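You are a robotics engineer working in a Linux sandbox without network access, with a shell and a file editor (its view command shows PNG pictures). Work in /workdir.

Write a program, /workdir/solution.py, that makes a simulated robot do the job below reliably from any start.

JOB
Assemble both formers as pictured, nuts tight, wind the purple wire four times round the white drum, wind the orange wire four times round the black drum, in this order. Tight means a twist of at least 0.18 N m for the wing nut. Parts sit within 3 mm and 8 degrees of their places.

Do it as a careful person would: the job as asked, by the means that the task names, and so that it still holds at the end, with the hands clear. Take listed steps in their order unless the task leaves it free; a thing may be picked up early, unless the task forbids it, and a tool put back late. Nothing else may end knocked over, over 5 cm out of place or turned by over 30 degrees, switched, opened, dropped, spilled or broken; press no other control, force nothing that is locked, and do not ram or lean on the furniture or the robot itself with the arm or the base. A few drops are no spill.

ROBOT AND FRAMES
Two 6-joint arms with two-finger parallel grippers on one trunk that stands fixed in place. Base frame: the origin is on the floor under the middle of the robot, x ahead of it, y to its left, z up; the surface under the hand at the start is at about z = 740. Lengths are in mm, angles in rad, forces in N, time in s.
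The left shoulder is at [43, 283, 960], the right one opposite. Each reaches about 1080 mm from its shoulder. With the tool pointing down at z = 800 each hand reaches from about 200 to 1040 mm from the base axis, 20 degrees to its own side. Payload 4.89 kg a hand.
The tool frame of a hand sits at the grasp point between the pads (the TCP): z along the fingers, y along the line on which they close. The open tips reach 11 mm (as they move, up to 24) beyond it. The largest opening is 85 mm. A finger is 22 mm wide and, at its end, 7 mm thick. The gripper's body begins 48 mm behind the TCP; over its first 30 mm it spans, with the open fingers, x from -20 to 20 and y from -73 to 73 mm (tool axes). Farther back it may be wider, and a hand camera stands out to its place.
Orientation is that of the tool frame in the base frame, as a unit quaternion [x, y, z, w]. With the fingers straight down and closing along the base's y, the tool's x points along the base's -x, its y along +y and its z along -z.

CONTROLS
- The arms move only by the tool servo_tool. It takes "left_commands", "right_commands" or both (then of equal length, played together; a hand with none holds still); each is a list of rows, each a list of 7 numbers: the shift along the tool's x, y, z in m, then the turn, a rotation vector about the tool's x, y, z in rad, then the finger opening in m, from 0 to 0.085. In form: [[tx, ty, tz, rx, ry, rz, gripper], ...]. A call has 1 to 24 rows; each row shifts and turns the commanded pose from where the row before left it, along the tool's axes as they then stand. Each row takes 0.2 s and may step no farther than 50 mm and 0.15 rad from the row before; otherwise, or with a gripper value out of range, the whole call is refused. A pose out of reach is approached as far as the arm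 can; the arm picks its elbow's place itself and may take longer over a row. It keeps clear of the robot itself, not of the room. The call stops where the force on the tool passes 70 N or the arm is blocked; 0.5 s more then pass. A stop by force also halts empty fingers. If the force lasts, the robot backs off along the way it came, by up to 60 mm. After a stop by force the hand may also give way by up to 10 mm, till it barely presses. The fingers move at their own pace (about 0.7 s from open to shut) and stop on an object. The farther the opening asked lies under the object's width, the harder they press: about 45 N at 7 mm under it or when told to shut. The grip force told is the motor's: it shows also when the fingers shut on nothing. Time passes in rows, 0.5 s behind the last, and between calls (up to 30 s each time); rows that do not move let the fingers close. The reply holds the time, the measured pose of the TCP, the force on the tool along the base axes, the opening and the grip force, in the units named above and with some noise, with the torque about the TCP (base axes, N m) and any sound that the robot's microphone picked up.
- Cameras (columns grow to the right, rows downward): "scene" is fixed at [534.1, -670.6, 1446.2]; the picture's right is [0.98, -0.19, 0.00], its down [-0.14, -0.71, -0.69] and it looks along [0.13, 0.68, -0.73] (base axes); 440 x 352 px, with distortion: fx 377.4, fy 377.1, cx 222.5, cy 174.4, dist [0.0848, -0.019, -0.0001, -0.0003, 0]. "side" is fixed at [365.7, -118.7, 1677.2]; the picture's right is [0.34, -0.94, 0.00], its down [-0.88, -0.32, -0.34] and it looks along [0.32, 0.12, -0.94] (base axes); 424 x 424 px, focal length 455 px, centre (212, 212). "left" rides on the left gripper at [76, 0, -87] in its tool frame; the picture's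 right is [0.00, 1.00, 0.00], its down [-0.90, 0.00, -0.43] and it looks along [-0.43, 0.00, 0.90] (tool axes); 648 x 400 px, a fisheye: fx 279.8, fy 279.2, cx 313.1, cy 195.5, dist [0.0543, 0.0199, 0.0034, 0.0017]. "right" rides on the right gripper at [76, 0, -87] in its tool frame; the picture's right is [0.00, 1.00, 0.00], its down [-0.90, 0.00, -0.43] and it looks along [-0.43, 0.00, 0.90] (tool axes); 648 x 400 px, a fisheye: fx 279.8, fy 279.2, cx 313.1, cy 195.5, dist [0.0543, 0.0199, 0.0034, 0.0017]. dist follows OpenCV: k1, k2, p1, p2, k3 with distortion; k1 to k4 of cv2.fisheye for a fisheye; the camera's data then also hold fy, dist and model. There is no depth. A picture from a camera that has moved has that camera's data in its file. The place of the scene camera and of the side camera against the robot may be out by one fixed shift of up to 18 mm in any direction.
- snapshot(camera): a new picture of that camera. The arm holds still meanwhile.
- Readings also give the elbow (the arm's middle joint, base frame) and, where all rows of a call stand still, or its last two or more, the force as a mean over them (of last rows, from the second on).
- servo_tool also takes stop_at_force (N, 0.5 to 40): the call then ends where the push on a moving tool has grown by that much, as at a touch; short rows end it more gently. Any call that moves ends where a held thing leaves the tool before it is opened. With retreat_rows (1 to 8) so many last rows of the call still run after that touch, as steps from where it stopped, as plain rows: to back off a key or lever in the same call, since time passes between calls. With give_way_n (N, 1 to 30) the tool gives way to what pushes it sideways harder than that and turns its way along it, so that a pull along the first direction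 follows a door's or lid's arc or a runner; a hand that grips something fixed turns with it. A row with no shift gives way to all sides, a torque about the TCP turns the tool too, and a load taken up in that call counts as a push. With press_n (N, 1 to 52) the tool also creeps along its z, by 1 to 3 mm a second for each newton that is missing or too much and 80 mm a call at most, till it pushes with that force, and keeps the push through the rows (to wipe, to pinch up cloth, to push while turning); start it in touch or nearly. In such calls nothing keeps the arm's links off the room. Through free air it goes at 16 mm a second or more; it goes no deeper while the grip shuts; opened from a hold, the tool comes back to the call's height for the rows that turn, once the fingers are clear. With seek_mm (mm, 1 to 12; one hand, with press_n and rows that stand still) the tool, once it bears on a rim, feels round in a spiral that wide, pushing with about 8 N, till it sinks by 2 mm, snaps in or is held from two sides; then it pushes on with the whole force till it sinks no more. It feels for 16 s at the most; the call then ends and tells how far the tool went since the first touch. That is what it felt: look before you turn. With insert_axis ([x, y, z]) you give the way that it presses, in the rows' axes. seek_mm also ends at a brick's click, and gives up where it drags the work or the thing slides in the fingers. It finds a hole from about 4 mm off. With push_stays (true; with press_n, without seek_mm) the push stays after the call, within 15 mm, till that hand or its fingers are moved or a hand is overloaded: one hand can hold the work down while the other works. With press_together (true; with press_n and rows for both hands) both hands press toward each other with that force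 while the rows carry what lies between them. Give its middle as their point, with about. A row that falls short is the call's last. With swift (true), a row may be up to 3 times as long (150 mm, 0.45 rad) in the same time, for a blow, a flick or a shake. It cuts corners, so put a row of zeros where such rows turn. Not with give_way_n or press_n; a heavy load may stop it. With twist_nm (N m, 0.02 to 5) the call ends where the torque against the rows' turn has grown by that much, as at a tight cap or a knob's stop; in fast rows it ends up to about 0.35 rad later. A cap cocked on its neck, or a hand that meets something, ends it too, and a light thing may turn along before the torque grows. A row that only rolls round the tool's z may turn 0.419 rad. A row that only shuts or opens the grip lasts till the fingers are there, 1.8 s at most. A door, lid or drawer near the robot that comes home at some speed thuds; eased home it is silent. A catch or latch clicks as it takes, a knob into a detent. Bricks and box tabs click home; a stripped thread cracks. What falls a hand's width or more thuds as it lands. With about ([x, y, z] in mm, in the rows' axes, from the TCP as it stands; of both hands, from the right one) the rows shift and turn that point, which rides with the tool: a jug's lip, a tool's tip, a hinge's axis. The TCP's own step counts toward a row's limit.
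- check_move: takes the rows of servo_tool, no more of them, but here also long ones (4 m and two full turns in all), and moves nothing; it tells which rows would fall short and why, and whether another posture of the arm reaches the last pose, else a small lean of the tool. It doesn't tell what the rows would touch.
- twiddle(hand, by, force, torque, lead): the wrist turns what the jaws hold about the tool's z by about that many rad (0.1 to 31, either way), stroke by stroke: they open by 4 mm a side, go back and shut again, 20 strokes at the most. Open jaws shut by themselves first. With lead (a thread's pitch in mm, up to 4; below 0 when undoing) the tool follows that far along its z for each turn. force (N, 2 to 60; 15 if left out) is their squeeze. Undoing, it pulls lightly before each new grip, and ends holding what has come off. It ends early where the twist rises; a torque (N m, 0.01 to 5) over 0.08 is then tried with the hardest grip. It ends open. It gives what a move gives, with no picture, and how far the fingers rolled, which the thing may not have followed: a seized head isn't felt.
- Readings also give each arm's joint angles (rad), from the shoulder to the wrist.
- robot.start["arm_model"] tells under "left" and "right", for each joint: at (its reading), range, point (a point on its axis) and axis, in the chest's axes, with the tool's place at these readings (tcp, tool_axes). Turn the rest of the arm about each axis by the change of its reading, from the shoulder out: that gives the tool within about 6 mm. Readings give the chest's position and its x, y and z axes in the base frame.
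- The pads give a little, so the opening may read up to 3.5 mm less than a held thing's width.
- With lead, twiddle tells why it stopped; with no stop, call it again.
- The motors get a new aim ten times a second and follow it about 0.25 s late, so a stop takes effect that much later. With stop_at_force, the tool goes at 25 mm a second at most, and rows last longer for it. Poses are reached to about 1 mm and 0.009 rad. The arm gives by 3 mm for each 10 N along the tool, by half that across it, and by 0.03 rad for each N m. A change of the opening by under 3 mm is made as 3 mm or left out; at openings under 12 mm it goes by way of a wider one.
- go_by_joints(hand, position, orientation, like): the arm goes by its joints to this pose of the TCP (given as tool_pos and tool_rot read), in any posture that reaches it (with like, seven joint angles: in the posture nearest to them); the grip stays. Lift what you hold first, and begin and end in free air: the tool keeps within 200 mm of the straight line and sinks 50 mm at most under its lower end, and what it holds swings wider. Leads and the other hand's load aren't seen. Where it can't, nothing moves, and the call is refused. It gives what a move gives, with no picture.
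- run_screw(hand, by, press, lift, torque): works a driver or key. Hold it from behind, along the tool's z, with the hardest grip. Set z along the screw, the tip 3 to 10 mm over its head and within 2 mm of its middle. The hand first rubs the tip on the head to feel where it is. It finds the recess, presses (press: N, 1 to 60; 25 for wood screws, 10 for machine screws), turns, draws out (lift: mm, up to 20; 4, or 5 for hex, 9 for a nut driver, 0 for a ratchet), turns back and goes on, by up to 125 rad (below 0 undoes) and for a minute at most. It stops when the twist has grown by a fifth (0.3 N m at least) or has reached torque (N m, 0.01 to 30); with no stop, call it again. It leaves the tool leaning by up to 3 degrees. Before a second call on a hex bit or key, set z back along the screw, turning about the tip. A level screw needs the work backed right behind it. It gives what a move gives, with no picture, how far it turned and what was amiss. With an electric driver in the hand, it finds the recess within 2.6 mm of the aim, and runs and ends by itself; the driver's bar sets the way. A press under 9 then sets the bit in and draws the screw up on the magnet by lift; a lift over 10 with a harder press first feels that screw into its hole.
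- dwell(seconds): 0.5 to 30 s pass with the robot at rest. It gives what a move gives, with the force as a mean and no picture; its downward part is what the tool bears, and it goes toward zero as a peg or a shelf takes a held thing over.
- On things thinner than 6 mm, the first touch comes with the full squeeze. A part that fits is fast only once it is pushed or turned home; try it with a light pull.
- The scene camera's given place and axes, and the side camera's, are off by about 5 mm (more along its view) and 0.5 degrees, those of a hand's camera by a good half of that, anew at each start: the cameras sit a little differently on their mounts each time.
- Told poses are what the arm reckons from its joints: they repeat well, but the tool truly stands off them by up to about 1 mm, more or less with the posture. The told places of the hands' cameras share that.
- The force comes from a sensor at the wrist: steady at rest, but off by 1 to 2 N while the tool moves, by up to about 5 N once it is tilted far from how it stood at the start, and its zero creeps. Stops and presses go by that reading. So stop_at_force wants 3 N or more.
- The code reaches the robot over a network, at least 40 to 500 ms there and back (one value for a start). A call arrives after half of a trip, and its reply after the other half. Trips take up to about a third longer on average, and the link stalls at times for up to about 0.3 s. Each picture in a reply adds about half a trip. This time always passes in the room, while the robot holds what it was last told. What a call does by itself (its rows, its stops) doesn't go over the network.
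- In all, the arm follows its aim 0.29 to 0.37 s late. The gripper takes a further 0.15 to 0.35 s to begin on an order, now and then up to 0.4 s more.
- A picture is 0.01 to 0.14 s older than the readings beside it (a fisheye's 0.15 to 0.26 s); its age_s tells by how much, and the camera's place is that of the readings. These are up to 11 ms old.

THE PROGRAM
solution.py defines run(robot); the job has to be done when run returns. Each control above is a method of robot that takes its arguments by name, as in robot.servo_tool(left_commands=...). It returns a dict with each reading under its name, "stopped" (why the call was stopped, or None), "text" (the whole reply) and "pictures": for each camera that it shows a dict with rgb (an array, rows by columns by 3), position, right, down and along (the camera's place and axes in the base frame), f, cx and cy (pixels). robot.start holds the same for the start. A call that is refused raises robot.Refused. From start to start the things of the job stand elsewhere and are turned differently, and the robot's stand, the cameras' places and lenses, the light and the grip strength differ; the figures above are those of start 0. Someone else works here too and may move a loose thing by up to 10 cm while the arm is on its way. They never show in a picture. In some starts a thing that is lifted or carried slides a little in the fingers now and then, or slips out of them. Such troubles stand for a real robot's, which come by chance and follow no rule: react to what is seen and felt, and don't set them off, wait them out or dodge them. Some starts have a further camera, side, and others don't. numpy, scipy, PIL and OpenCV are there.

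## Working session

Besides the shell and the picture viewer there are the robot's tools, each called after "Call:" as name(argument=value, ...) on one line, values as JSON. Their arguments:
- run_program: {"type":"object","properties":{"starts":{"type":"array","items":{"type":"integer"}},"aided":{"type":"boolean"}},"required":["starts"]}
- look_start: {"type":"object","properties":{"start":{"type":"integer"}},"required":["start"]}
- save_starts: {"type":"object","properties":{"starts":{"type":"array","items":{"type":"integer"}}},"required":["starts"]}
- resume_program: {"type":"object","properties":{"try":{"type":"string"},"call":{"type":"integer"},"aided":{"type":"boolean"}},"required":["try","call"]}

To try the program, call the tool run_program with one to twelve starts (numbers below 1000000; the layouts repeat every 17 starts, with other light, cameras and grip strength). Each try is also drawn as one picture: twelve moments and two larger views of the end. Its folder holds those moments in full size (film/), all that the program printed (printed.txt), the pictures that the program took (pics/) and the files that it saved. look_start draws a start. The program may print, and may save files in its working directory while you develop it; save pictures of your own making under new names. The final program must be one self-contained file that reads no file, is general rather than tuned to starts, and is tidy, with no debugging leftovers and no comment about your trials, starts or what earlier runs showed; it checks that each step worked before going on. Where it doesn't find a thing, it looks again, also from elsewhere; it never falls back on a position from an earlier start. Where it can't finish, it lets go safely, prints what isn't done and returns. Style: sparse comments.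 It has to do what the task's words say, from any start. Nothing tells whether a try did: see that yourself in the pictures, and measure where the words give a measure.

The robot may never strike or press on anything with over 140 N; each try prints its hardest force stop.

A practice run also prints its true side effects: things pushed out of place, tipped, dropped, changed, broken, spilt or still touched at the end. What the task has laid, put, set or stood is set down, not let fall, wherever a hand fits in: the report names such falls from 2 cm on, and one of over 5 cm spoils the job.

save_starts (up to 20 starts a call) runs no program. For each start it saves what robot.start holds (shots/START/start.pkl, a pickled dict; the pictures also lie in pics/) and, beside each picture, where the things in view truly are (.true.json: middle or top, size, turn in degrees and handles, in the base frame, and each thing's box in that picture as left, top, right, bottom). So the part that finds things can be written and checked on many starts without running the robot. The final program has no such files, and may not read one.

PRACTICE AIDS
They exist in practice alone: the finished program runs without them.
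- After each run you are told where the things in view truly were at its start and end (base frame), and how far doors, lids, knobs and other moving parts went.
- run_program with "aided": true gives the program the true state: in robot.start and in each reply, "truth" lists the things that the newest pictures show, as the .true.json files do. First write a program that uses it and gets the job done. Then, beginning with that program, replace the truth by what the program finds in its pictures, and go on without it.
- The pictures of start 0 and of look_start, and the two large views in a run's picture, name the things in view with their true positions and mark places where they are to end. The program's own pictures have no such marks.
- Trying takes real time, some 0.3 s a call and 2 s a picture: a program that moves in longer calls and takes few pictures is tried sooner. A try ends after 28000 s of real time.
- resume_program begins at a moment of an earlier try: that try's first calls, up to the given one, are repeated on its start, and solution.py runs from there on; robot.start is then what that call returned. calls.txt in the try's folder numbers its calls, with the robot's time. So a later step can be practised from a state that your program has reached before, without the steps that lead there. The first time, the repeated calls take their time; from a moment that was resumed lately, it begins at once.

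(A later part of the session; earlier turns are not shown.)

```bash
cd /workdir && cat src/core.py
```

```text
"""Assembles two coil formers and winds a wire four times round each drum."""
from dataclasses import dataclass
from functools import partial
from itertools import product

import cv2
import numpy as np
from scipy import ndimage
from scipy.optimize import least_squares
from scipy.sparse.csgraph import dijkstra
from scipy.spatial import cKDTree
from scipy.spatial.transform import Rotation

PI = np.pi
rad = np.radians
UP = np.array([0.0, 0.0, 1.0])

# Heights above the table, in mm.
PLATE_TOP, FLANGE_TOP, SHOULDER, STUD_TOP = 8.0, 14.0, 68.0, 82.0
NUT_START, TRAVEL = 75.0, 150.0

PITCH = 1.25  # mm, of the studs
TIGHT = 0.4  # N m
SQUEEZE = 6.0  # mm by which the fingers are told to close under a part's width
STUB = 52  # mm of wire left beyond the middle of the fingers that pick it up


class Trouble(Exception):
    """A step that did not work."""


def wrap(angle, period=2 * PI):
    return (angle + period / 2) % period - period / 2


def heading(angle):
    return np.array([np.cos(angle), np.sin(angle), 0.0])


def about_z(angle):
    return Rotation.from_rotvec([0, 0, angle]).as_matrix()


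def at(xy, z):
    return np.array([xy[0], xy[1], z], float)


def attitude(yaw, lean=(0.0, 0.0)):
    """Tool axes with the fingers down; lean is the way they point, as long as their angle."""
    tip = Rotation.from_rotvec([lean[1], -lean[0], 0]).as_matrix()
    return tip @ about_z(yaw) @ np.diag([-1.0, 1.0, -1.0])


def tip_reach(gap):
    return np.interp(gap, [0, 14, 20, 40, 60, 85], [23.9, 24.4, 24.2, 22.5, 18.9, 10.9])


class View:
    """A picture of a hand camera, with the camera's place corrected by the arm's calibration."""

    def __init__(self, picture, arm):
        self.rgb = picture['rgb'].astype(np.float32)
        self.focal = np.array([picture['f'], picture.get('fy', picture['f'])])
        self.centre = np.array([picture['cx'], picture['cy']])
        self.k = picture['dist']
        self.told_place = np.array(picture['position'], float)
        u, _, v = np.linalg.svd(np.array([picture[a] for a in ('right', 'down', 'along')], float).T)
        self.told_axes = u @ v
        self.tcp, self.tool, self.gap = arm.pos.copy(), arm.rot.copy(), arm.gap
        self.correct(arm.camera_error)
        self.clear = self._clear_of_hand()
        self.balance(arm.table_colour)

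    def correct(self, error):
        self.place = self.told_place + self.told_axes @ error[:3]
        self.axes = self.told_axes @ Rotation.from_rotvec(error[3:]).as_matrix()

    def balance(self, table_colour):
        self.tone = self.rgb * (100 / table_colour).astype(np.float32)

    def _distort(self, t):
        return t * (1 + t**2 * (self.k[0] + t**2 * (self.k[1] + t**2 * (self.k[2] + t**2 * self.k[3]))))

    def project(self, points):
        q = (points - self.place) @ self.axes
        r = np.hypot(q[..., 0], q[..., 1]) + 1e-9
        scale = self._distort(np.arctan2(r, q[..., 2])) / r
        return self.centre + self.focal * q[..., :2] * scale[..., None]

    def _clear_of_hand(self):
        rows, cols = np.indices(self.rgb.shape[:2])
        r = np.hypot((cols - self.centre[0]) / self.focal[0], (rows - self.centre[1]) / self.focal[1])
        clear = (r < 1.1).astype(np.uint8)
        g, tip = self.gap / 2, tip_reach(self.gap)
        pad = [(g, tip), (g + 8, tip), (g + 15, tip - 18), (g + 15, tip - 39), (g, tip - 39)]
        inner = [(g + 4, tip - 39), (g + 16, tip - 39), (26, -75), (8, -75)]
        outer = [(g + 10, tip - 38), (g + 30, tip - 42), (68, -72), (30, -72)]
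        palm = [(0, -55), (30, -55), (30, -75), (0, -75)]
        for side in (-1, 1):
            for outline, half in ((pad, 12), (inner, 20), (outer, 15), (palm, 21)):
                corners = np.array([(x, side * y, z) for y, z in outline for x in (-half, half)], float)
                pixels = self.project(self.tcp + corners @ self.tool.T)
                cv2.fillConvexPoly(clear, cv2.convexHull(pixels.round().astype(np.int32)), 0)
        return cv2.erode(clear, np.ones((5, 5), np.uint8), borderValue=0)

    def sample(self, points, image=None):
        """The colours at a two-dimensional array of points, and which of them are in view."""
        pixels = self.project(points).astype(np.float32)
        values = cv2.remap(self.rgb if image is None else image, pixels, None, cv2.INTER_CUBIC)
        return values, cv2.remap(self.clear, pixels, None, cv2.INTER_NEAREST) > 0


class Arm:
    CAMERA = np.array([76.0, 0.0, -87.0])

    def __init__(self, robot, name):
        self.robot, self.name = robot, name
        self.side = 1.0 if name == 'left' else -1.0
        self.base = np.array([60.0, 420.0 * self.side, 960.0])
        self.camera_error, self.table_colour = np.zeros(6), np.full(3, 125.0)
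        self.read(robot.start)
        self.opening = min(self.gap, 85.0)

    def read(self, reply):
        self.reply = reply
        self.pos = np.array(reply[self.name + '_tool_pos'], float)
        self.rot = Rotation.from_quat(reply[self.name + '_tool_rot']).as_matrix()
        self.gap = reply[self.name + '_finger_gap']
        self.force = np.array(reply[self.name + '_force'], float)
        self.twist = reply[self.name + '_ft_torque'][2]
        self.stopped = reply.get('stopped') or ''
        self.yaw, self.lean = self.split(self.pos, self.rot)

    def split(self, pos, rot):
        """The yaw, within half a turn of the arm's plane, and the lean of a tool pose."""
        z = rot[:, 2]
        lean = z[:2] * np.arccos(min(1.0, -z[2])) / max(np.hypot(z[0], z[1]), 1e-9)
        upright = attitude(0.0, lean).T @ rot
        pan = self.posture(pos, rot)[1]
        return pan + wrap(-np.arctan2(upright[1, 0], upright[0, 0]) - pan), lean

    def posture(self, pos, rot):
        """The wrist's place against the shoulder (out, up), the heading of the arm's plane, and the wrist's roll."""
        wrist = pos - 242 * rot[:, 2] - self.base
        pan = np.arctan2(wrist[1], wrist[0]) + self.side * np.arcsin(min(1.0, 134 / np.hypot(*wrist[:2])))
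        link = np.cross(rot[:, 2], heading(pan + PI / 2))
        link /= np.linalg.norm(link)
        joint = wrist - 100 * link
        return (joint @ heading(pan), joint[2]), pan, np.arctan2(-link @ rot[:, 1], -link @ rot[:, 0])

    def reaches(self, pos, yaw, lean=(0.0, 0.0)):
        (out, up), pan, roll = self.posture(pos, attitude(yaw, lean))
        return 200 < np.hypot(out, up) < 807 and up > -105 and abs(roll) < 2.9 and abs(yaw - pan) < PI

    def near(self, pos, yaw, lean):
        """The point, drawn towards the shoulder by up to 30 mm if it is out of reach."""
        points = [pos - at(back * self.outward(pos), 0) for back in (0, 10, 20, 30)]
        return next((point for point in points if self.reaches(point, yaw, lean)), points[-1])

    def outward(self, point):
        d = point[:2] - self.base[:2]
        return d / np.linalg.norm(d)

    def pan(self, point):
        return self.posture(at(point, 900), attitude(0.0))[1]

    def play(self, rows, **options):
        for i in range(0, len(rows), 24):
            self.read(self.robot.servo_tool(**{self.name + '_commands': rows[i:i + 24]}, **options))
            if 'left the tool' in self.stopped:
                raise Trouble('what the %s hand held slipped out' % self.name)
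            if 'out of reach' in self.reply['text']:
                raise Trouble('the %s hand could not reach its aim' % self.name)
            if self.stopped:
                return False
        return True

    def rows_through(self, poses, step):
        """Rows through poses (position, yaw, lean), the first being where the tool is."""
        rows = []
        for (p0, yaw0, lean0), (p1, yaw1, lean1) in zip(poses, poses[1:]):
            turn = np.hypot(yaw1 - yaw0, np.linalg.norm(lean1 - lean0))
            n = int(max(1, np.ceil(np.linalg.norm(p1 - p0) / step), np.ceil(turn / 0.135)))
            axes = [attitude(yaw0 + (yaw1 - yaw0) * f, lean0 + (lean1 - lean0) * f) for f in np.linspace(0, 1, n + 1)]
            for a, b in zip(axes, axes[1:]):
                shift = a.T @ (p1 - p0) / n / 1000
                rows.append([*shift, *Rotation.from_matrix(a.T @ b).as_rotvec(), self.opening / 1000])
        return rows

    def follow(self, poses, step=42.0, **options):
        """Goes through poses from the measured one; False if the force stopped it on the way."""
        poses = [(self.pos, self.yaw, self.lean)] + [(np.array(p, float), y, np.array(l, float)) for p, y, l in poses]
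        return self.play(self.rows_through(poses, step), **options)

    def move(self, pos, yaw=None, lean=None, opening=None, step=42.0, within=3.0):
        goal = (pos, self.yaw if yaw is None else yaw, self.lean if lean is None else lean)
        if opening is not None:
            self.opening = opening
        for _ in range(3):
            if not self.follow([goal], step):
                raise Trouble('the %s hand was stopped: %s' % (self.name, self.stopped))
            askew = np.hypot(self.yaw - goal[1], np.linalg.norm(self.lean - goal[2]))
            if np.linalg.norm(self.pos - pos) < within and askew < 0.008 + 0.006 * within:
                break

    def rise(self, floor):
        if self.pos[2] < floor - 5:
            top = self.near(at(self.pos, floor), self.yaw, self.lean)
            knee = at(self.pos, min(self.pos[2] + 25, floor - 2))
            self.follow([(pos, self.yaw, self.lean) for pos in (knee, top)], 25.0)

    def travel(self, pos, yaw, lean, floor, opening=None):
        """Goes to a pose by a way that stays above floor."""
        self.rise(floor)
        if pos[2] < floor - 5:
            self.move(self.near(at(pos, floor), yaw, lean), yaw, lean, opening, within=8.0)
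        self.move(pos, yaw, lean, opening)

    def lower(self, z, force=5.0, step=5.0):
        """Goes straight down to z; False if it touched something first."""
        return self.follow([(at(self.pos, z), self.yaw, self.lean)], step, stop_at_force=force)

    def still(self, rows=2):
        return [[0, 0, 0, 0, 0, 0, self.opening / 1000]] * rows

    def roll(self, angle, pace):
        """Rows that turn the tool about its z, clockwise as seen from above."""
        n = int(abs(angle) / pace) + 1
        return [[0, 0, 0, 0, 0, angle / n, self.opening / 1000]] * n

    def grip(self, opening):
        self.opening = opening
        self.play(self.still(1))

    def rest(self):
        self.read(self.robot.dwell(seconds=0.5))

    def look(self):
        self.rest()
        return View(self.robot.snapshot(camera=self.name)['pictures'][self.name], self)

    def viewpoint(self, target, distance, yaw=0.0, lean=None):
        """A pose in reach that shows target from that distance, clear of the fingers in the picture."""
        offset = self.CAMERA + distance * np.array([-np.sin(0.2), 0, np.cos(0.2)])
        for extra in rad(np.arange(0, 50, 7)):
            tilt = extra * self.outward(target) + (0 if lean is None else np.asarray(lean))
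            pos = target - attitude(yaw, tilt) @ offset
            if self.reaches(pos, yaw, tilt):
                return pos, yaw, tilt
        return None
```

```bash
cd /workdir && cat src/vision.py
```

```text
def polygon(corners, z, sign, spacing=1.5, margin=1.0, closed=True):
    """Edge points of an anticlockwise outline: x, y, z, outward normal, and +1 where the inside is brighter."""
    corners, rows = np.array(corners, float), []
    for a, b in list(zip(corners, np.roll(corners, -1, 0)))[:None if closed else -1]:
        length = np.linalg.norm(b - a)
        way = (b - a) / length
        for s in np.linspace(margin, length - margin, max(2, int(length / spacing))):
            rows.append([*(a + s * way), z, way[1], -way[0], 0, sign])
    return np.array(rows)


def box(x, y, half_x, half_y):
    return [(x - half_x, y - half_y), (x + half_x, y - half_y), (x + half_x, y + half_y), (x - half_x, y + half_y)]


def circle(x, y, radius, z, sign, spacing=1.5):
    angles = np.linspace(0, 2 * PI, 4 * int(np.ceil(PI * radius / 2 / spacing)), endpoint=False)
    normals = zip(np.cos(angles), np.sin(angles))
    return np.array([[x + radius * c, y + radius * s, z, c, s, 0, sign] for c, s in normals])


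def repeated(edges, times):
    turns = [about_z(2 * PI * k / times).T for k in range(times)]
    return np.vstack([np.hstack([edges[:, :3] @ t, edges[:, 3:6] @ t, edges[:, 6:]]) for t in turns])


def axes_of(pose):
    """A pose is a position, a yaw, and tilts about the part's own x and y."""
    return about_z(pose[3]) @ Rotation.from_rotvec([pose[4], pose[5], 0]).as_matrix()


def pose_of(position, axes):
    yaw = np.arctan2(axes[1, 0] - axes[0, 1], axes[0, 0] + axes[1, 1])
    return np.array([*position, yaw, *Rotation.from_matrix(about_z(-yaw) @ axes).as_rotvec()[:2]])


def placed(edges, pose):
    axes = axes_of(pose)
    return np.hstack([pose[:3] + edges[:, :3] @ axes.T, edges[:, 3:6] @ axes.T, edges[:, 6:]])


def cast(points, eye, level):
    height = max(eye[2], 100.0)
    return eye[:2] + (points[:, :2] - eye[:2]) * (height - level) / (height - points[:, 2:])


def faces(view, edges):
    """Which edges have their wall turned to the camera."""
    return ((view.place - edges[:, :3]) * edges[:, 3:6]).sum(1) > 0


def plan(centre, half, step, z):
    """A level grid of points whose rows run along x and whose columns run along y."""
    x, y = (c + step * np.arange(-int(h / step), int(h / step) + 1) for c, h in zip(centre, half))
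    return np.dstack([*np.meshgrid(x, y, indexing='ij'), np.full((len(x), len(y)), float(z))])


def slopes(views, channel, grid, floor):
    """Direction fields of the edges on a plan, and its mean brightness, over the views that show each cell."""
    total, weight = np.zeros((5,) + grid.shape[:2], np.float32), np.full(grid.shape[:2], 1e-3, np.float32)
    for view in views:
        values, seen = view.sample(grid, channel(view))
        u, v = np.gradient(cv2.GaussianBlur(values, (0, 0), 0.8))
        size = np.hypot(u, v) + floor
        u, v = u / size, v / size
        way = view.place - grid
        trust = cv2.erode(seen.astype(np.float32), np.ones((5, 5))) * (300 * way[..., 2] / (way**2).sum(2))**2
        total += trust * np.array([u, v, u * u - v * v, 2 * u * v, values])
        weight += trust
    return total / weight


def match(fields, edges, step, yaws):
    """At each cell of a plan: how well the edges agree with the fields, and at which yaw."""
    n = int(np.hypot(edges[:, 0], edges[:, 1]).max() / step) + 2
    best, turn = np.full(fields[0].shape, -1.0), np.zeros(fields[0].shape)
    for yaw in yaws:
        x, y, _, nx, ny, _, sign = placed(edges, np.array([0, 0, 0, yaw, 0, 0])).T
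        cells = (np.round(x / step).astype(int) + n, np.round(y / step).astype(int) + n)
        either, score = sign == 0, 0
        for field, weight in zip(fields, (-sign * nx, -sign * ny, either * (nx * nx - ny * ny), either * 2 * nx * ny)):
            if weight.any():
                kernel = np.zeros((2 * n + 1, 2 * n + 1), np.float32)
                np.add.at(kernel, cells, weight / len(edges))
                score = score + cv2.filter2D(field, -1, kernel, borderType=cv2.BORDER_CONSTANT)
        turn[score > best] = yaw
        best = np.maximum(best, score)
    return best, turn


def find_edges(view, image, edges, axis, reach):
    """For each edge point: whether a step in brightness lies near, its pixel and normal, and whether it is in view."""
    points, normals, signs = edges[:, :3], edges[:, 3:6], edges[:, 6:]
    pixels = view.project(points)
    along = view.project(points + 0.1 * np.cross(axis, normals)) - pixels
    across = along[:, ::-1] * [1, -1] / np.linalg.norm(along, axis=1, keepdims=True)
    scale = ((view.project(points + 0.1 * normals) - pixels) * across).sum(1) / 0.1
    across *= np.sign(scale)[:, None]
    reach = np.clip(reach * np.abs(scale), 1.2, 40.0)
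    offsets = 0.5 * np.arange(-int(2 * reach.max()) - 2, int(2 * reach.max()) + 3)
    line = (pixels[:, None] + offsets[:, None] * across[:, None]).astype(np.float32)
    profile = cv2.remap(image, line, None, cv2.INTER_CUBIC)
    slope = ndimage.gaussian_filter1d(profile, 1.6, axis=1, order=1, mode='nearest')
    slope = np.where(signs == 0, np.abs(slope), -signs * slope)
    near = np.abs(offsets) <= reach[:, None]
    k, rows = np.argmax(np.where(near, slope, -np.inf), 1), np.arange(len(edges))
    a, b, c = slope[rows, k - 1], slope[rows, k], slope[rows, k + 1]
    seen = ((cv2.remap(view.clear, line, None, cv2.INTER_NEAREST) > 0) | ~near).all(1)
    good = seen & (b >= a) & (b > c) & (b > 0.4 + 0.01 * profile[rows, k])
    shift = offsets[k] + 0.25 * (a - c) / np.where(good, a - 2 * b + c, 1)
    return good, pixels + shift[:, None] * across, across, seen


def fit(views, channel, outline, pose, spread, reaches, camera=None):
    """Fits a pose, and on request the camera's error, to the edges of outline(view, pose) in the views.

    Gives the pose, the share of the visible edge that was confirmed, and the camera's error."""
    start = np.concatenate([pose, [0.0], np.zeros(6) if camera is None else camera])
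    prior = np.concatenate([pose, np.zeros(7)])
    spread = np.concatenate([spread, [0.5], np.zeros(6) if camera is None else CAMERA_SPREAD])
    free, state = spread > 0, start.copy()

    def misfit(values):
        state[free] = values
        errors = []
        for view, edges, pixels, across in found:
            if camera is not None:
                view.correct(state[7:])
            miss = ((view.project(placed(edges, state)[:, :3]) - pixels) * across).sum(1)
            errors.append((miss + state[6] * edges[:, 6]) / 0.4)
        errors = np.concatenate(errors)
        errors /= (1 + errors**2 / softness**2)**0.375
        return np.concatenate([errors, 2 * (values - prior[free]) / spread[free]])

    for reach in reaches:
        found, visible, softness, axis = [], 0, 1 + reach, axes_of(state)[:, 2]
        for view in views:
            edges = outline(view, state[:6])
            good, pixels, across, seen = find_edges(view, channel(view), placed(edges, state), axis, reach)
            found.append((view, edges[good], pixels[good], across[good]))
            visible += seen.sum()
        errors = misfit(least_squares(misfit, state[free], x_scale=spread[free], max_nfev=12).x)[:-free.sum()]
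    return state[:6], (np.abs(errors) < 1.6).sum() / max(visible, 0.4 * len(edges)), state[7:]


CAMERA_SPREAD = np.array([3.0, 3.0, 3.0, 0.006, 0.006, 0.006])
POST_OFFSET, PLATE_HALF, FLANGE_RADIUS = 110.0, (58.4, 175.7), 49.3
LEAFLET_WIDTH, FAR_OFF = 426.0, (2000.0, 0.0)
PLATE_RIM = polygon(box(0, 0, *PLATE_HALF), 7.1, -1, 5.0, 4.0)
FLANGES = np.vstack([circle(0, s * POST_OFFSET, FLANGE_RADIUS, 13.8, 1, 3.0) for s in (-1, 1)])
MARKS = np.vstack([circle(0, -POST_OFFSET, 26.85, 14.3, -1, 2.0)]
                  + [polygon(box(-40.1, s * 29.75, 8.1, 22.15), 8.2, 1, 2.0, 2.0) for s in (-1, 1)])


def plate_outline(view, pose):
    rim = PLATE_RIM.copy()
    rim[faces(view, placed(rim, pose)), 2] = 0.9
    return np.vstack([rim, FLANGES[~faces(view, placed(FLANGES, pose))], MARKS])


def find_plate(views, table):
    """The rough pose of the plate, with the large former on its +y side, or None."""
    grid = plan((750, 0), (380, 520), 3.0, table + PLATE_TOP)
    fields = slopes(views, lambda view: np.log((view.rgb[..., 0] + 8) / (view.rgb[..., 1] + 8)), grid, 0.02)
    score, turn = match(fields, np.vstack([PLATE_RIM, FLANGES]), 3.0, rad(np.arange(-90, 90, 3)))
    cell = np.unravel_index(score.argmax(), score.shape)
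    pose = np.array([*grid[cell][:2], table, turn[cell], 0, 0])
    rings = [placed(circle(0, s * POST_OFFSET, 20, FLANGE_TOP, 0), pose)[:, :3].reshape(4, -1, 3) for s in (1, -1)]
    tones = [slopes(views, grey, ring, 1)[4].mean() for ring in rings]
    pose[3] += PI * (tones[0] < tones[1])
    return pose if score[cell] > 0.3 else None


def grey(view):
    return view.tone.mean(2)


def shade(view, channel=grey):
    return np.log(channel(view).clip(0) + 10)


def red(view):
    return view.tone[..., 0].copy()


def yellow(view):
    return 60 + 0.5 * (view.tone[..., 0] + view.tone[..., 1]) - view.tone[..., 2]


def drum_edges(radius, sign, slot_halves):
    rim, (inner, outer) = circle(0, 0, radius, 45, sign), slot_halves
    corners = [(radius - 1, outer), (12.1, inner), (12.1, -inner), (radius - 1, -outer)]
    slot = polygon(corners, 45, sign, 1.2, closed=False)
    slots = repeated(slot * [1, 1, 1, 1, 1, 1, -1], 4)
    return np.vstack([rim[np.abs(rim[:, :2]).min(1) > 4.5], slots, polygon(box(0, 0, 6.4, 6.4), 45, -1, 0.8, 1.2)])


def lying_drum_edges(radius, sign, view, pose):
    """The outline of a drum on its side, cast from the camera on the level of its axis. A white one's ends are dull."""
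    eye, rims = (view.place - pose[:3]) @ axes_of(pose), []
    for end in (1, -1):
        angles = np.arctan2(eye[1], eye[2] - radius) + end * np.linspace(-1.45, 1.45, 15)
        if sign < 0 and end * eye[0] > 22.5:
            angles = angles[::-1] + PI
        rims += [(22.5 * end, radius * np.sin(angle), radius * (1 + np.cos(angle))) for angle in angles]
    return polygon(cast(np.array(rims), eye, radius), radius, sign, 2.0, 1.0)


def slanting_star_edges(view, pose):
    """The outline of a star as seen from any side."""
    rim, above = STAR_RIM.copy(), ((view.place - pose[:3]) @ axes_of(pose))[2] > 4.5
    rim[faces(view, placed(rim, pose)) == above, 2] = 0
    return rim


def nut_pieces(pitch, roll):
    """The corners of the hub and the wings of a nut that has fallen towards +x, with the wings' tips at x = 0."""
    profile = ((8.6, -4.5), (13.3, 3.7), (20, 3.7), (20, -3.5), (13, -12.5), (9, -14.8))
    wing = np.array([(x, y, z) for y, z in profile for x in (-1.65, 1.65)])
    hub = np.vstack([circle(0, 0, 9, z, 0, 2.4)[:, :3] for z in (-16, -5)])
    pieces = [Rotation.from_euler('zy', [roll, pitch]).apply(piece) for piece in (hub, wing, wing * [1, -1, 1])]
    return [piece - np.vstack(pieces)[:, 2].min() * UP for piece in pieces]


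def lying_nut_edges(pieces, view, pose):
    eye, outlines = (view.place - pose[:3]) @ axes_of(pose), []
    for piece in pieces:
        hull = cv2.convexHull(cast(piece, eye, 8.0).astype(np.float32))[:, 0]
        sides = hull - np.roll(hull, 1, 0)
        ends = np.cumsum(np.linalg.norm(sides, axis=1))
        s = np.arange(0.5, ends[-1], 1.2)
        i = np.searchsorted(ends, s)
        way = sides[i] / np.linalg.norm(sides[i], axis=1, keepdims=True)
        points, zero = hull[i] - (ends[i] - s)[:, None] * way, np.zeros(len(s))
        edges = np.column_stack([points, zero + 8, way[:, 1], -way[:, 0], zero, zero])
        if outlines:
            edges = edges[((edges[:, None, :2] - outlines[0][:, :2]) * outlines[0][:, 3:5]).sum(2).max(1) > 0.8]
        outlines.append(edges)
    return np.vstack(outlines)


@dataclass(eq=False)
class Grip:
    """A way to take a part where it is that wide, with the middle of the finger tips at a place in the part's frame.

    The hand may be turned by the turns (in steps of 15 degrees), tilted along its x and heeled along its y."""
    width: float
    place: tuple
    turns: tuple
    tilts: list
    heels: tuple = (0.0,)


@dataclass(eq=False)
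class Kind:
    """A kind of part. Heights count from its foot, and tones limit its face's brightness, the table's being 100.

    The first of its grips is the usual one, and the opening belongs to that."""
    name: str
    height: float
    face: float
    period: float
    edges: object
    channel: object
    tones: tuple
    cell: float
    discs: list
    opening: float
    grips: list
    seat: float = 0.0
    upright: 'Kind' = None

    @property
    def sort(self):
        return self.upright or self

    @property
    def width(self):
        return self.grips[0].width


RING = circle(0, 0, 9.15, 11, 1, 1.0)
NUT_EDGES = np.vstack([circle(0, 0, 3.8, 11, -1, 0.7), RING[np.abs(RING[:, 1]) > 3.5],
                       repeated(polygon(box(16.3, 0, 3.3, 1.65), 20, 1, 1.0, 0.7), 2)])
STAR_RIM = repeated(polygon([(16, 0), (34.6, 23.3), (23.3, 34.6), (0, 16)], 9, 1, closed=False), 4)
STAR_EDGES = np.vstack([STAR_RIM, polygon(box(0, 0, 6.4, 6.4), 9, -1, 0.8, 1.2)])
STEPS, HEELS = np.linspace(-1, 1, 9), (-0.35, -0.18, 0.0, 0.18, 0.35)
ANY, ALONG, ACROSS = tuple(range(24)), (0, 12), (6, 18)
WHITE = Kind('white drum', height=45, face=45, period=PI / 2, edges=drum_edges(27.0, 1, (2.45, 2.95)),
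             channel=grey, tones=(100, 400), cell=1.5, discs=[(0, 0, 27)], opening=72, seat=14,
             grips=[Grip(53.5, (0, 0, 22.9), ANY, 0.6 * STEPS)])
BLACK = Kind('black drum', height=45, face=45, period=PI / 2, edges=drum_edges(20.9, 0, (3.1, 3.2)),
             channel=grey, tones=(0, 85), cell=1.5, discs=[(0, 0, 21)], opening=60, seat=14,
             grips=[Grip(41.5, (0, 0, 21.8), ANY, 0.6 * STEPS)])
STAR = Kind('star', height=9, face=9, period=PI / 2, edges=STAR_EDGES, channel=yellow, tones=(100, 400), cell=2.0,
            discs=[(0, 0, 21)] + [(*xy, 13) for xy in box(0, 0, 22, 22)], opening=68, seat=59,
            grips=[Grip(48.5, (0, 0, 1.3), ALONG + ACROSS, 0.22 * STEPS)]
            + [Grip(20, -26 * heading(k * PI / 12), (k,), 0.7 * STEPS[5:]) for k in (3, 9, 15, 21)])
NUT = Kind('nut', height=20, face=11, period=PI, edges=NUT_EDGES, channel=grey, tones=(40, 400), cell=1.0,
           discs=[(0, 0, 9.5), (-14, 0, 6), (14, 0, 6)], opening=32, seat=68,
           grips=[Grip(18, (0, 0, 2.7), ALONG, [*0.45 * STEPS, 0.56]),
                  Grip(40, (0, 0, 11.5), ACROSS, [*0.45 * STEPS, 0.56])])
LYING_WHITE = Kind('toppled white drum', height=54, face=45, period=PI, edges=partial(lying_drum_edges, 27, 1),
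                   channel=grey, tones=(115, 400), cell=3.0, discs=[(0, 0, 35)], opening=72, upright=WHITE,
                   grips=[Grip(53.5, (0, 0, 19.9), ALONG, 0.6 * STEPS[4:], HEELS),
                          Grip(45, (0, 0, 19), ACROSS, 0.6 * STEPS[4:])])
LYING_BLACK = Kind('toppled black drum', height=42, face=30, period=PI, edges=partial(lying_drum_edges, 21, -1),
                   channel=grey, tones=(0, 75), cell=3.0, discs=[(0, 0, 31)], opening=60, upright=BLACK,
                   grips=[Grip(41.5, (0, 0, 13.8), ALONG, 0.6 * STEPS[4:], HEELS),
                          Grip(45, (0, 0, 14), ACROSS, 0.6 * STEPS[4:])])
LYING_NUTS = tuple(
    Kind('toppled nut', height=18, face=8, period=2 * PI, edges=partial(lying_nut_edges, nut_pieces(pitch, roll)),
         channel=grey, tones=(0, 400), cell=2.0, discs=[(-10, 0, 10), (-3, -13, 8), (-3, 13, 8)],
         opening=width + 12, upright=NUT,
         grips=[Grip(width, (-4, 12.6 * roll, rise), (11, 12, 13), 0.3 * STEPS[4:]),
                Grip(15, (-8, 0, 4), ACROSS, 0.3 * STEPS[4:])])
    for pitch, roll, width, rise in ((PI / 2, 0.38, 28, 7.3), (PI / 2, -0.38, 28, 7.3), (2.25, 0, 40, 2.0)))
SLANTING_STAR = Kind('slanting star', height=9, face=9, period=PI / 2, edges=slanting_star_edges, channel=yellow,
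                     tones=(100, 400), cell=4.0, discs=STAR.discs, opening=61, upright=STAR,
                     grips=STAR.grips[:1] + [Grip(20, 26 * heading(k * PI / 12) + UP, (k,), -np.arange(0, 1.7, 0.2))
                                             for k in (3, 9, 15, 21)])
STANDING, LYING = (WHITE, BLACK, STAR, NUT), (LYING_WHITE, LYING_BLACK, *LYING_NUTS, SLANTING_STAR)


def refine(views, kind, pose, reaches=(3.0, 1.5, 1.0), spread=(5, 5, 0, 0.15, 0, 0)):
    """The fitted pose of a part, and the share of its edges that the views confirm."""
    outline = kind.edges if kind.upright else lambda view, _: kind.edges
    return fit(views, kind.channel, outline, pose, np.array(spread, float), reaches)[:2]


def showing(views, point):
    return [view for view in views if view.sample(point[None, None])[1].all()]


def wing_yaw(views, pose):
    """The direction in which a nut's wing tips outshine what lies beside them."""
    yaws = np.arange(0, PI, rad(2))
    spots = np.array([(s * x, y, 20.0) for y in (0, -3.6, 3.6) for s in (-1, 1) for x in (14.5, 16.5, 18.5)])
    grid = np.array([pose[:3] + spots @ about_z(yaw).T for yaw in yaws])
    contrast = 0 * yaws
    for view in views:
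        values, seen = view.sample(grid, grey(view))
        values = np.log(values.clip(0) + 10).reshape(-1, 3, 2, 3).mean(3)
        contrast += ((values[:, 0] - values[:, 1:].max(1)) * seen.reshape(-1, 3, 2, 3)[:, 0].all(2)).mean(1)
    return yaws[contrast.argmax()]


def peaks(score, least, apart, most):
    cells = np.argwhere((score > least) & (score == ndimage.maximum_filter(score, apart)))
    return sorted(map(tuple, cells), key=lambda cell: -score[cell])[:most]


def find_parts(views, kind, grid, least, tilted=False):
    """The merits and poses of the places on a plan at which at least that share of a part's edges is confirmed."""
    if kind.upright:
        return {NUT: find_lying_nuts, STAR: find_slanting_stars}.get(kind.upright, find_lying_drums)(views, kind, grid)
    fields = slopes(views, partial(shade, channel=kind.channel), grid + kind.face * UP, 0.025 * kind.cell)
    if kind is NUT:
        score, turn = match(fields, np.vstack([circle(0, 0, 3.8, 0, -1, 0.7), RING]), kind.cell, [0.0])
    else:
        score, turn = match(fields, kind.edges, kind.cell, np.arange(0, kind.period, rad(6)))
    ring = np.hypot(*np.meshgrid(*[np.arange(-12, 13) * kind.cell] * 2)) - (6.5 if kind is NUT else 11)
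    ring = (np.abs(ring) < 1.5).astype(np.float32)
    tone = np.exp(cv2.filter2D(fields[4], -1, ring / ring.sum())) - 10
    score *= (kind.tones[0] < tone) & (tone < kind.tones[1])
    found = []
    for cell in peaks(score, 0.16 if tilted else 0.24, int(30 / kind.cell), 10 if tilted else 7):
        pose = np.array([*grid[cell], turn[cell], 0, 0])
        near = showing(views, pose[:3] + kind.face * UP)
        if not near:
            continue
        if kind is NUT:
            pose[3] = wing_yaw(near, pose)
        pose, share = refine(near, kind, pose)
        if tilted and len(near) > 2:
            other, its_share = refine(near, kind, pose, (5, 4, 3, 1.5, 1), (6, 6, 8, 0.15, 0.25, 0.25))
            if its_share > max(share + 0.1, 0.52):
                pose, share = other, its_share
        if share >= least:
            found.append((share * score[cell], pose))
    return found


def find_lying_drums(views, kind, grid):
    tone = cv2.blur(slopes(views, grey, grid + kind.face * UP, 1.0)[4], (11, 11))
    contrast = np.abs(tone - cv2.blur(tone, (31, 31))) * (kind.tones[0] < tone) * (tone < kind.tones[1])
    found = []
    for cell in peaks(contrast, 8, 11, 10):
        near = showing(views, grid[cell] + kind.face * UP)
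        for yaw in np.arange(6) * PI / 6 if near else ():
            start = np.array([*grid[cell], yaw, 0, 0])
            pose, share = refine(near, kind, start, (10, 6, 3, 2), (15, 15, 5, 0.5, 0, 0.15))
            if share > 0.5:
                found.append((0.6 * share, pose))
    return found


def find_slanting_stars(views, kind, grid):
    """Tries all slants at the places in space that look yellow from everywhere."""
    masks = [cv2.GaussianBlur((yellow(view) > 95).astype(np.float32), (0, 0), 2.0) for view in views]

    def yellowness(points):
        values, seen = np.array([view.sample(points, mask) for view, mask in zip(views, masks)]).swapaxes(0, 1)
        return (values * seen).sum(0) / (seen.sum(0) + 0.5)

    space = np.array([grid + z * UP for z in np.arange(0, 100, 6)])
    density = ndimage.gaussian_filter(np.array([yellowness(level) for level in space])**4, (2, 3, 3))
    body = np.array([r * heading((k + 0.5) * PI / 2) for k in range(4) for r in (13, 26, 34, 38)])
    slants = np.array([(0, 0, 0, yaw, *(tilt * heading(way)[:2])) for yaw in np.arange(6) * PI / 12
                       for tilt in np.arange(0.3, 1.6, 0.25) for way in np.arange(20) * PI / 10])
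    axes, found = np.array([axes_of(slant) for slant in slants]), []
    for cell in peaks(density, 0.06, 11, 4):
        centres, starts = space[cell] + list(product((-12, -6, 0, 6, 12), repeat=3)), []
        near = showing(views, space[cell])
        for centre in centres:
            scores = yellowness(centre + body @ axes.swapaxes(1, 2)).mean(1)
            k = scores.argmax()
            starts.append((scores[k], slants[k] + [*(centre - 4.5 * axes[k, :, 2]), 0, 0, 0]))
        for _, start in sorted(starts, key=lambda item: -item[0])[:5 * (len(near) > 2)]:
            pose, share = refine(near, kind, start, (6, 5, 4, 2.5, 1.5), (8, 8, 8, 0.3, 0.3, 0.3))
            if share > 0.42 and np.hypot(*pose[4:]) > 0.15:
                found.append((0.6 * share, pose))
    return found


def corners(views, grid):
    """How much most views show, round each cell of a plan, of edges that run in more than one direction."""
    maps = []
    for view in views:
        values, seen = view.sample(grid, shade(view))
        u, v = np.gradient(cv2.GaussianBlur(values, (0, 0), 0.8))
        a, b, c = (cv2.GaussianBlur(p * q / (np.hypot(u, v) + 0.06)**2, (0, 0), 4) for p, q in ((u, u), (v, v), (u, v)))
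        maps.append(np.ma.array(a + b - np.hypot(a - b, 2 * c), mask=ndimage.maximum_filter(~seen, 13)))
    return np.ma.median(np.ma.stack(maps), 0).filled(0)


def find_lying_nuts(views, kind, grid):
    found = []
    for cell in peaks(corners(views, grid + kind.face * UP), 0.15, 15, 14):
        centre = grid[cell] + kind.face * UP
        near = sorted(showing(views, centre), key=lambda view: np.linalg.norm(view.place - centre))[:6]
        patch = plan(centre, (42, 42), 1.0, centre[2])
        fields, options = [slopes([view], shade, patch, 0.012) for view in near], []
        for yaw in np.arange(24) * PI / 12 if near else ():
            pose = np.array([*grid[cell], yaw, 0, 0])
            scores = [match(field, kind.edges(view, pose), 1.0, [yaw])[0] for view, field in zip(near, fields)]
            score = np.mean(scores, 0)[24:-24, 24:-24]
            pose[:2] = patch[24:, 24:][np.unravel_index(score.argmax(), score.shape)][:2]
            options.append((score.max(), pose))
        for score, pose in sorted(options, key=lambda option: -option[0])[:2]:
            pose, share = refine(near, kind, pose, (2, 1.5, 1), (3, 3, 2, 0.15, 0, 0))
            if share > 0.56:
                found.append((share * score, pose))
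    return found


def find_leaflet(views, plate):
    """The middle of the leaflet's foot, which is far off if there is none."""
    grid = plan(plate[:2] + [270, 0], (190, 480), 3.0, plate[2])
    slope = slopes(views, grey, grid, 3.0)[0]
    edge = cv2.blur(slope, (80, 1)).max(1)
    rows = np.flatnonzero(edge > max(0.5, 0.8 * edge.max()))
    if not len(rows):
        return FAR_OFF
    foot = slope[max(rows[0] - 3, 0):rows[0] + 5].max(0)
    return grid[rows[0], ndimage.uniform_filter1d(foot, int(LEAFLET_WIDTH / 3)).argmax(), :2] - (5, 0)


def wire_ridges(view, colour, grid):
    """How strongly each cell of a plan shows a thin line of that colour, and which cells are in view."""
    values, seen = view.sample(grid, np.log(view.tone + 10) @ np.array(colour, np.float32))
    ground = cv2.morphologyEx(cv2.GaussianBlur(values, (0, 0), 1.5), cv2.MORPH_OPEN, np.ones((11, 11)))
    return cv2.GaussianBlur(values - ground, (0, 0), 1.0) * seen, seen


def wire_ends(view, colour, grid):
    """The wire's middle line from each end that is in view, as points 2 mm apart."""
    ridges, seen = wire_ridges(view, colour, grid)
    inside = ndimage.binary_erosion(seen, iterations=8)
    labels = ndimage.label(ridges > 0.07, np.ones((3, 3)))[0]
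    lines = []
    for label in np.flatnonzero(np.bincount(labels.ravel())[1:] > 150) + 1:
        cells = (labels == label) & (ridges > 0.35 * np.percentile(ridges[labels == label], 90))
        points, weights = grid[cells], ridges[cells]
        tree = cKDTree(points)
        links = tree.sparse_distance_matrix(tree, 3.0).tocsr()
        way = dijkstra(links, indices=weights.argmax())
        for _ in range(2):
            end = np.where(np.isfinite(way), way, -1).argmax()
            way = dijkstra(links, indices=end)
            linked = np.isfinite(way)
            bins = (way[linked] / 2).astype(int)
            if bins.max() > 35 and linked.sum() < 18 * bins.max() and inside[cells][end]:
                mass = np.bincount(bins, weights[linked])
                line = np.array([np.bincount(bins, (weights * c)[linked]) for c in points.T]).T[mass > 0]
                lines.append(line / mass[mass > 0, None])
    return lines


def shows_wire(view, colour, point, radius):
    """Whether a thin line of that colour passes a point within that radius."""
    tint = cv2.GaussianBlur(np.log(view.tone + 10) @ np.array(colour, np.float32), (0, 0), 0.8)
    ridges = cv2.morphologyEx(tint, cv2.MORPH_TOPHAT, np.ones((15, 15))) * view.clear
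    pixels = np.argwhere(ridges > 0.2)[:, ::-1]
    radius *= view.focal[0] / np.linalg.norm(point - view.place)
    return (np.linalg.norm(pixels - view.project(point), axis=1) < radius).sum() > radius


PURPLE, ORANGE = (0.4, -1.0, 0.6), (1.0, -0.35, -0.65)
```

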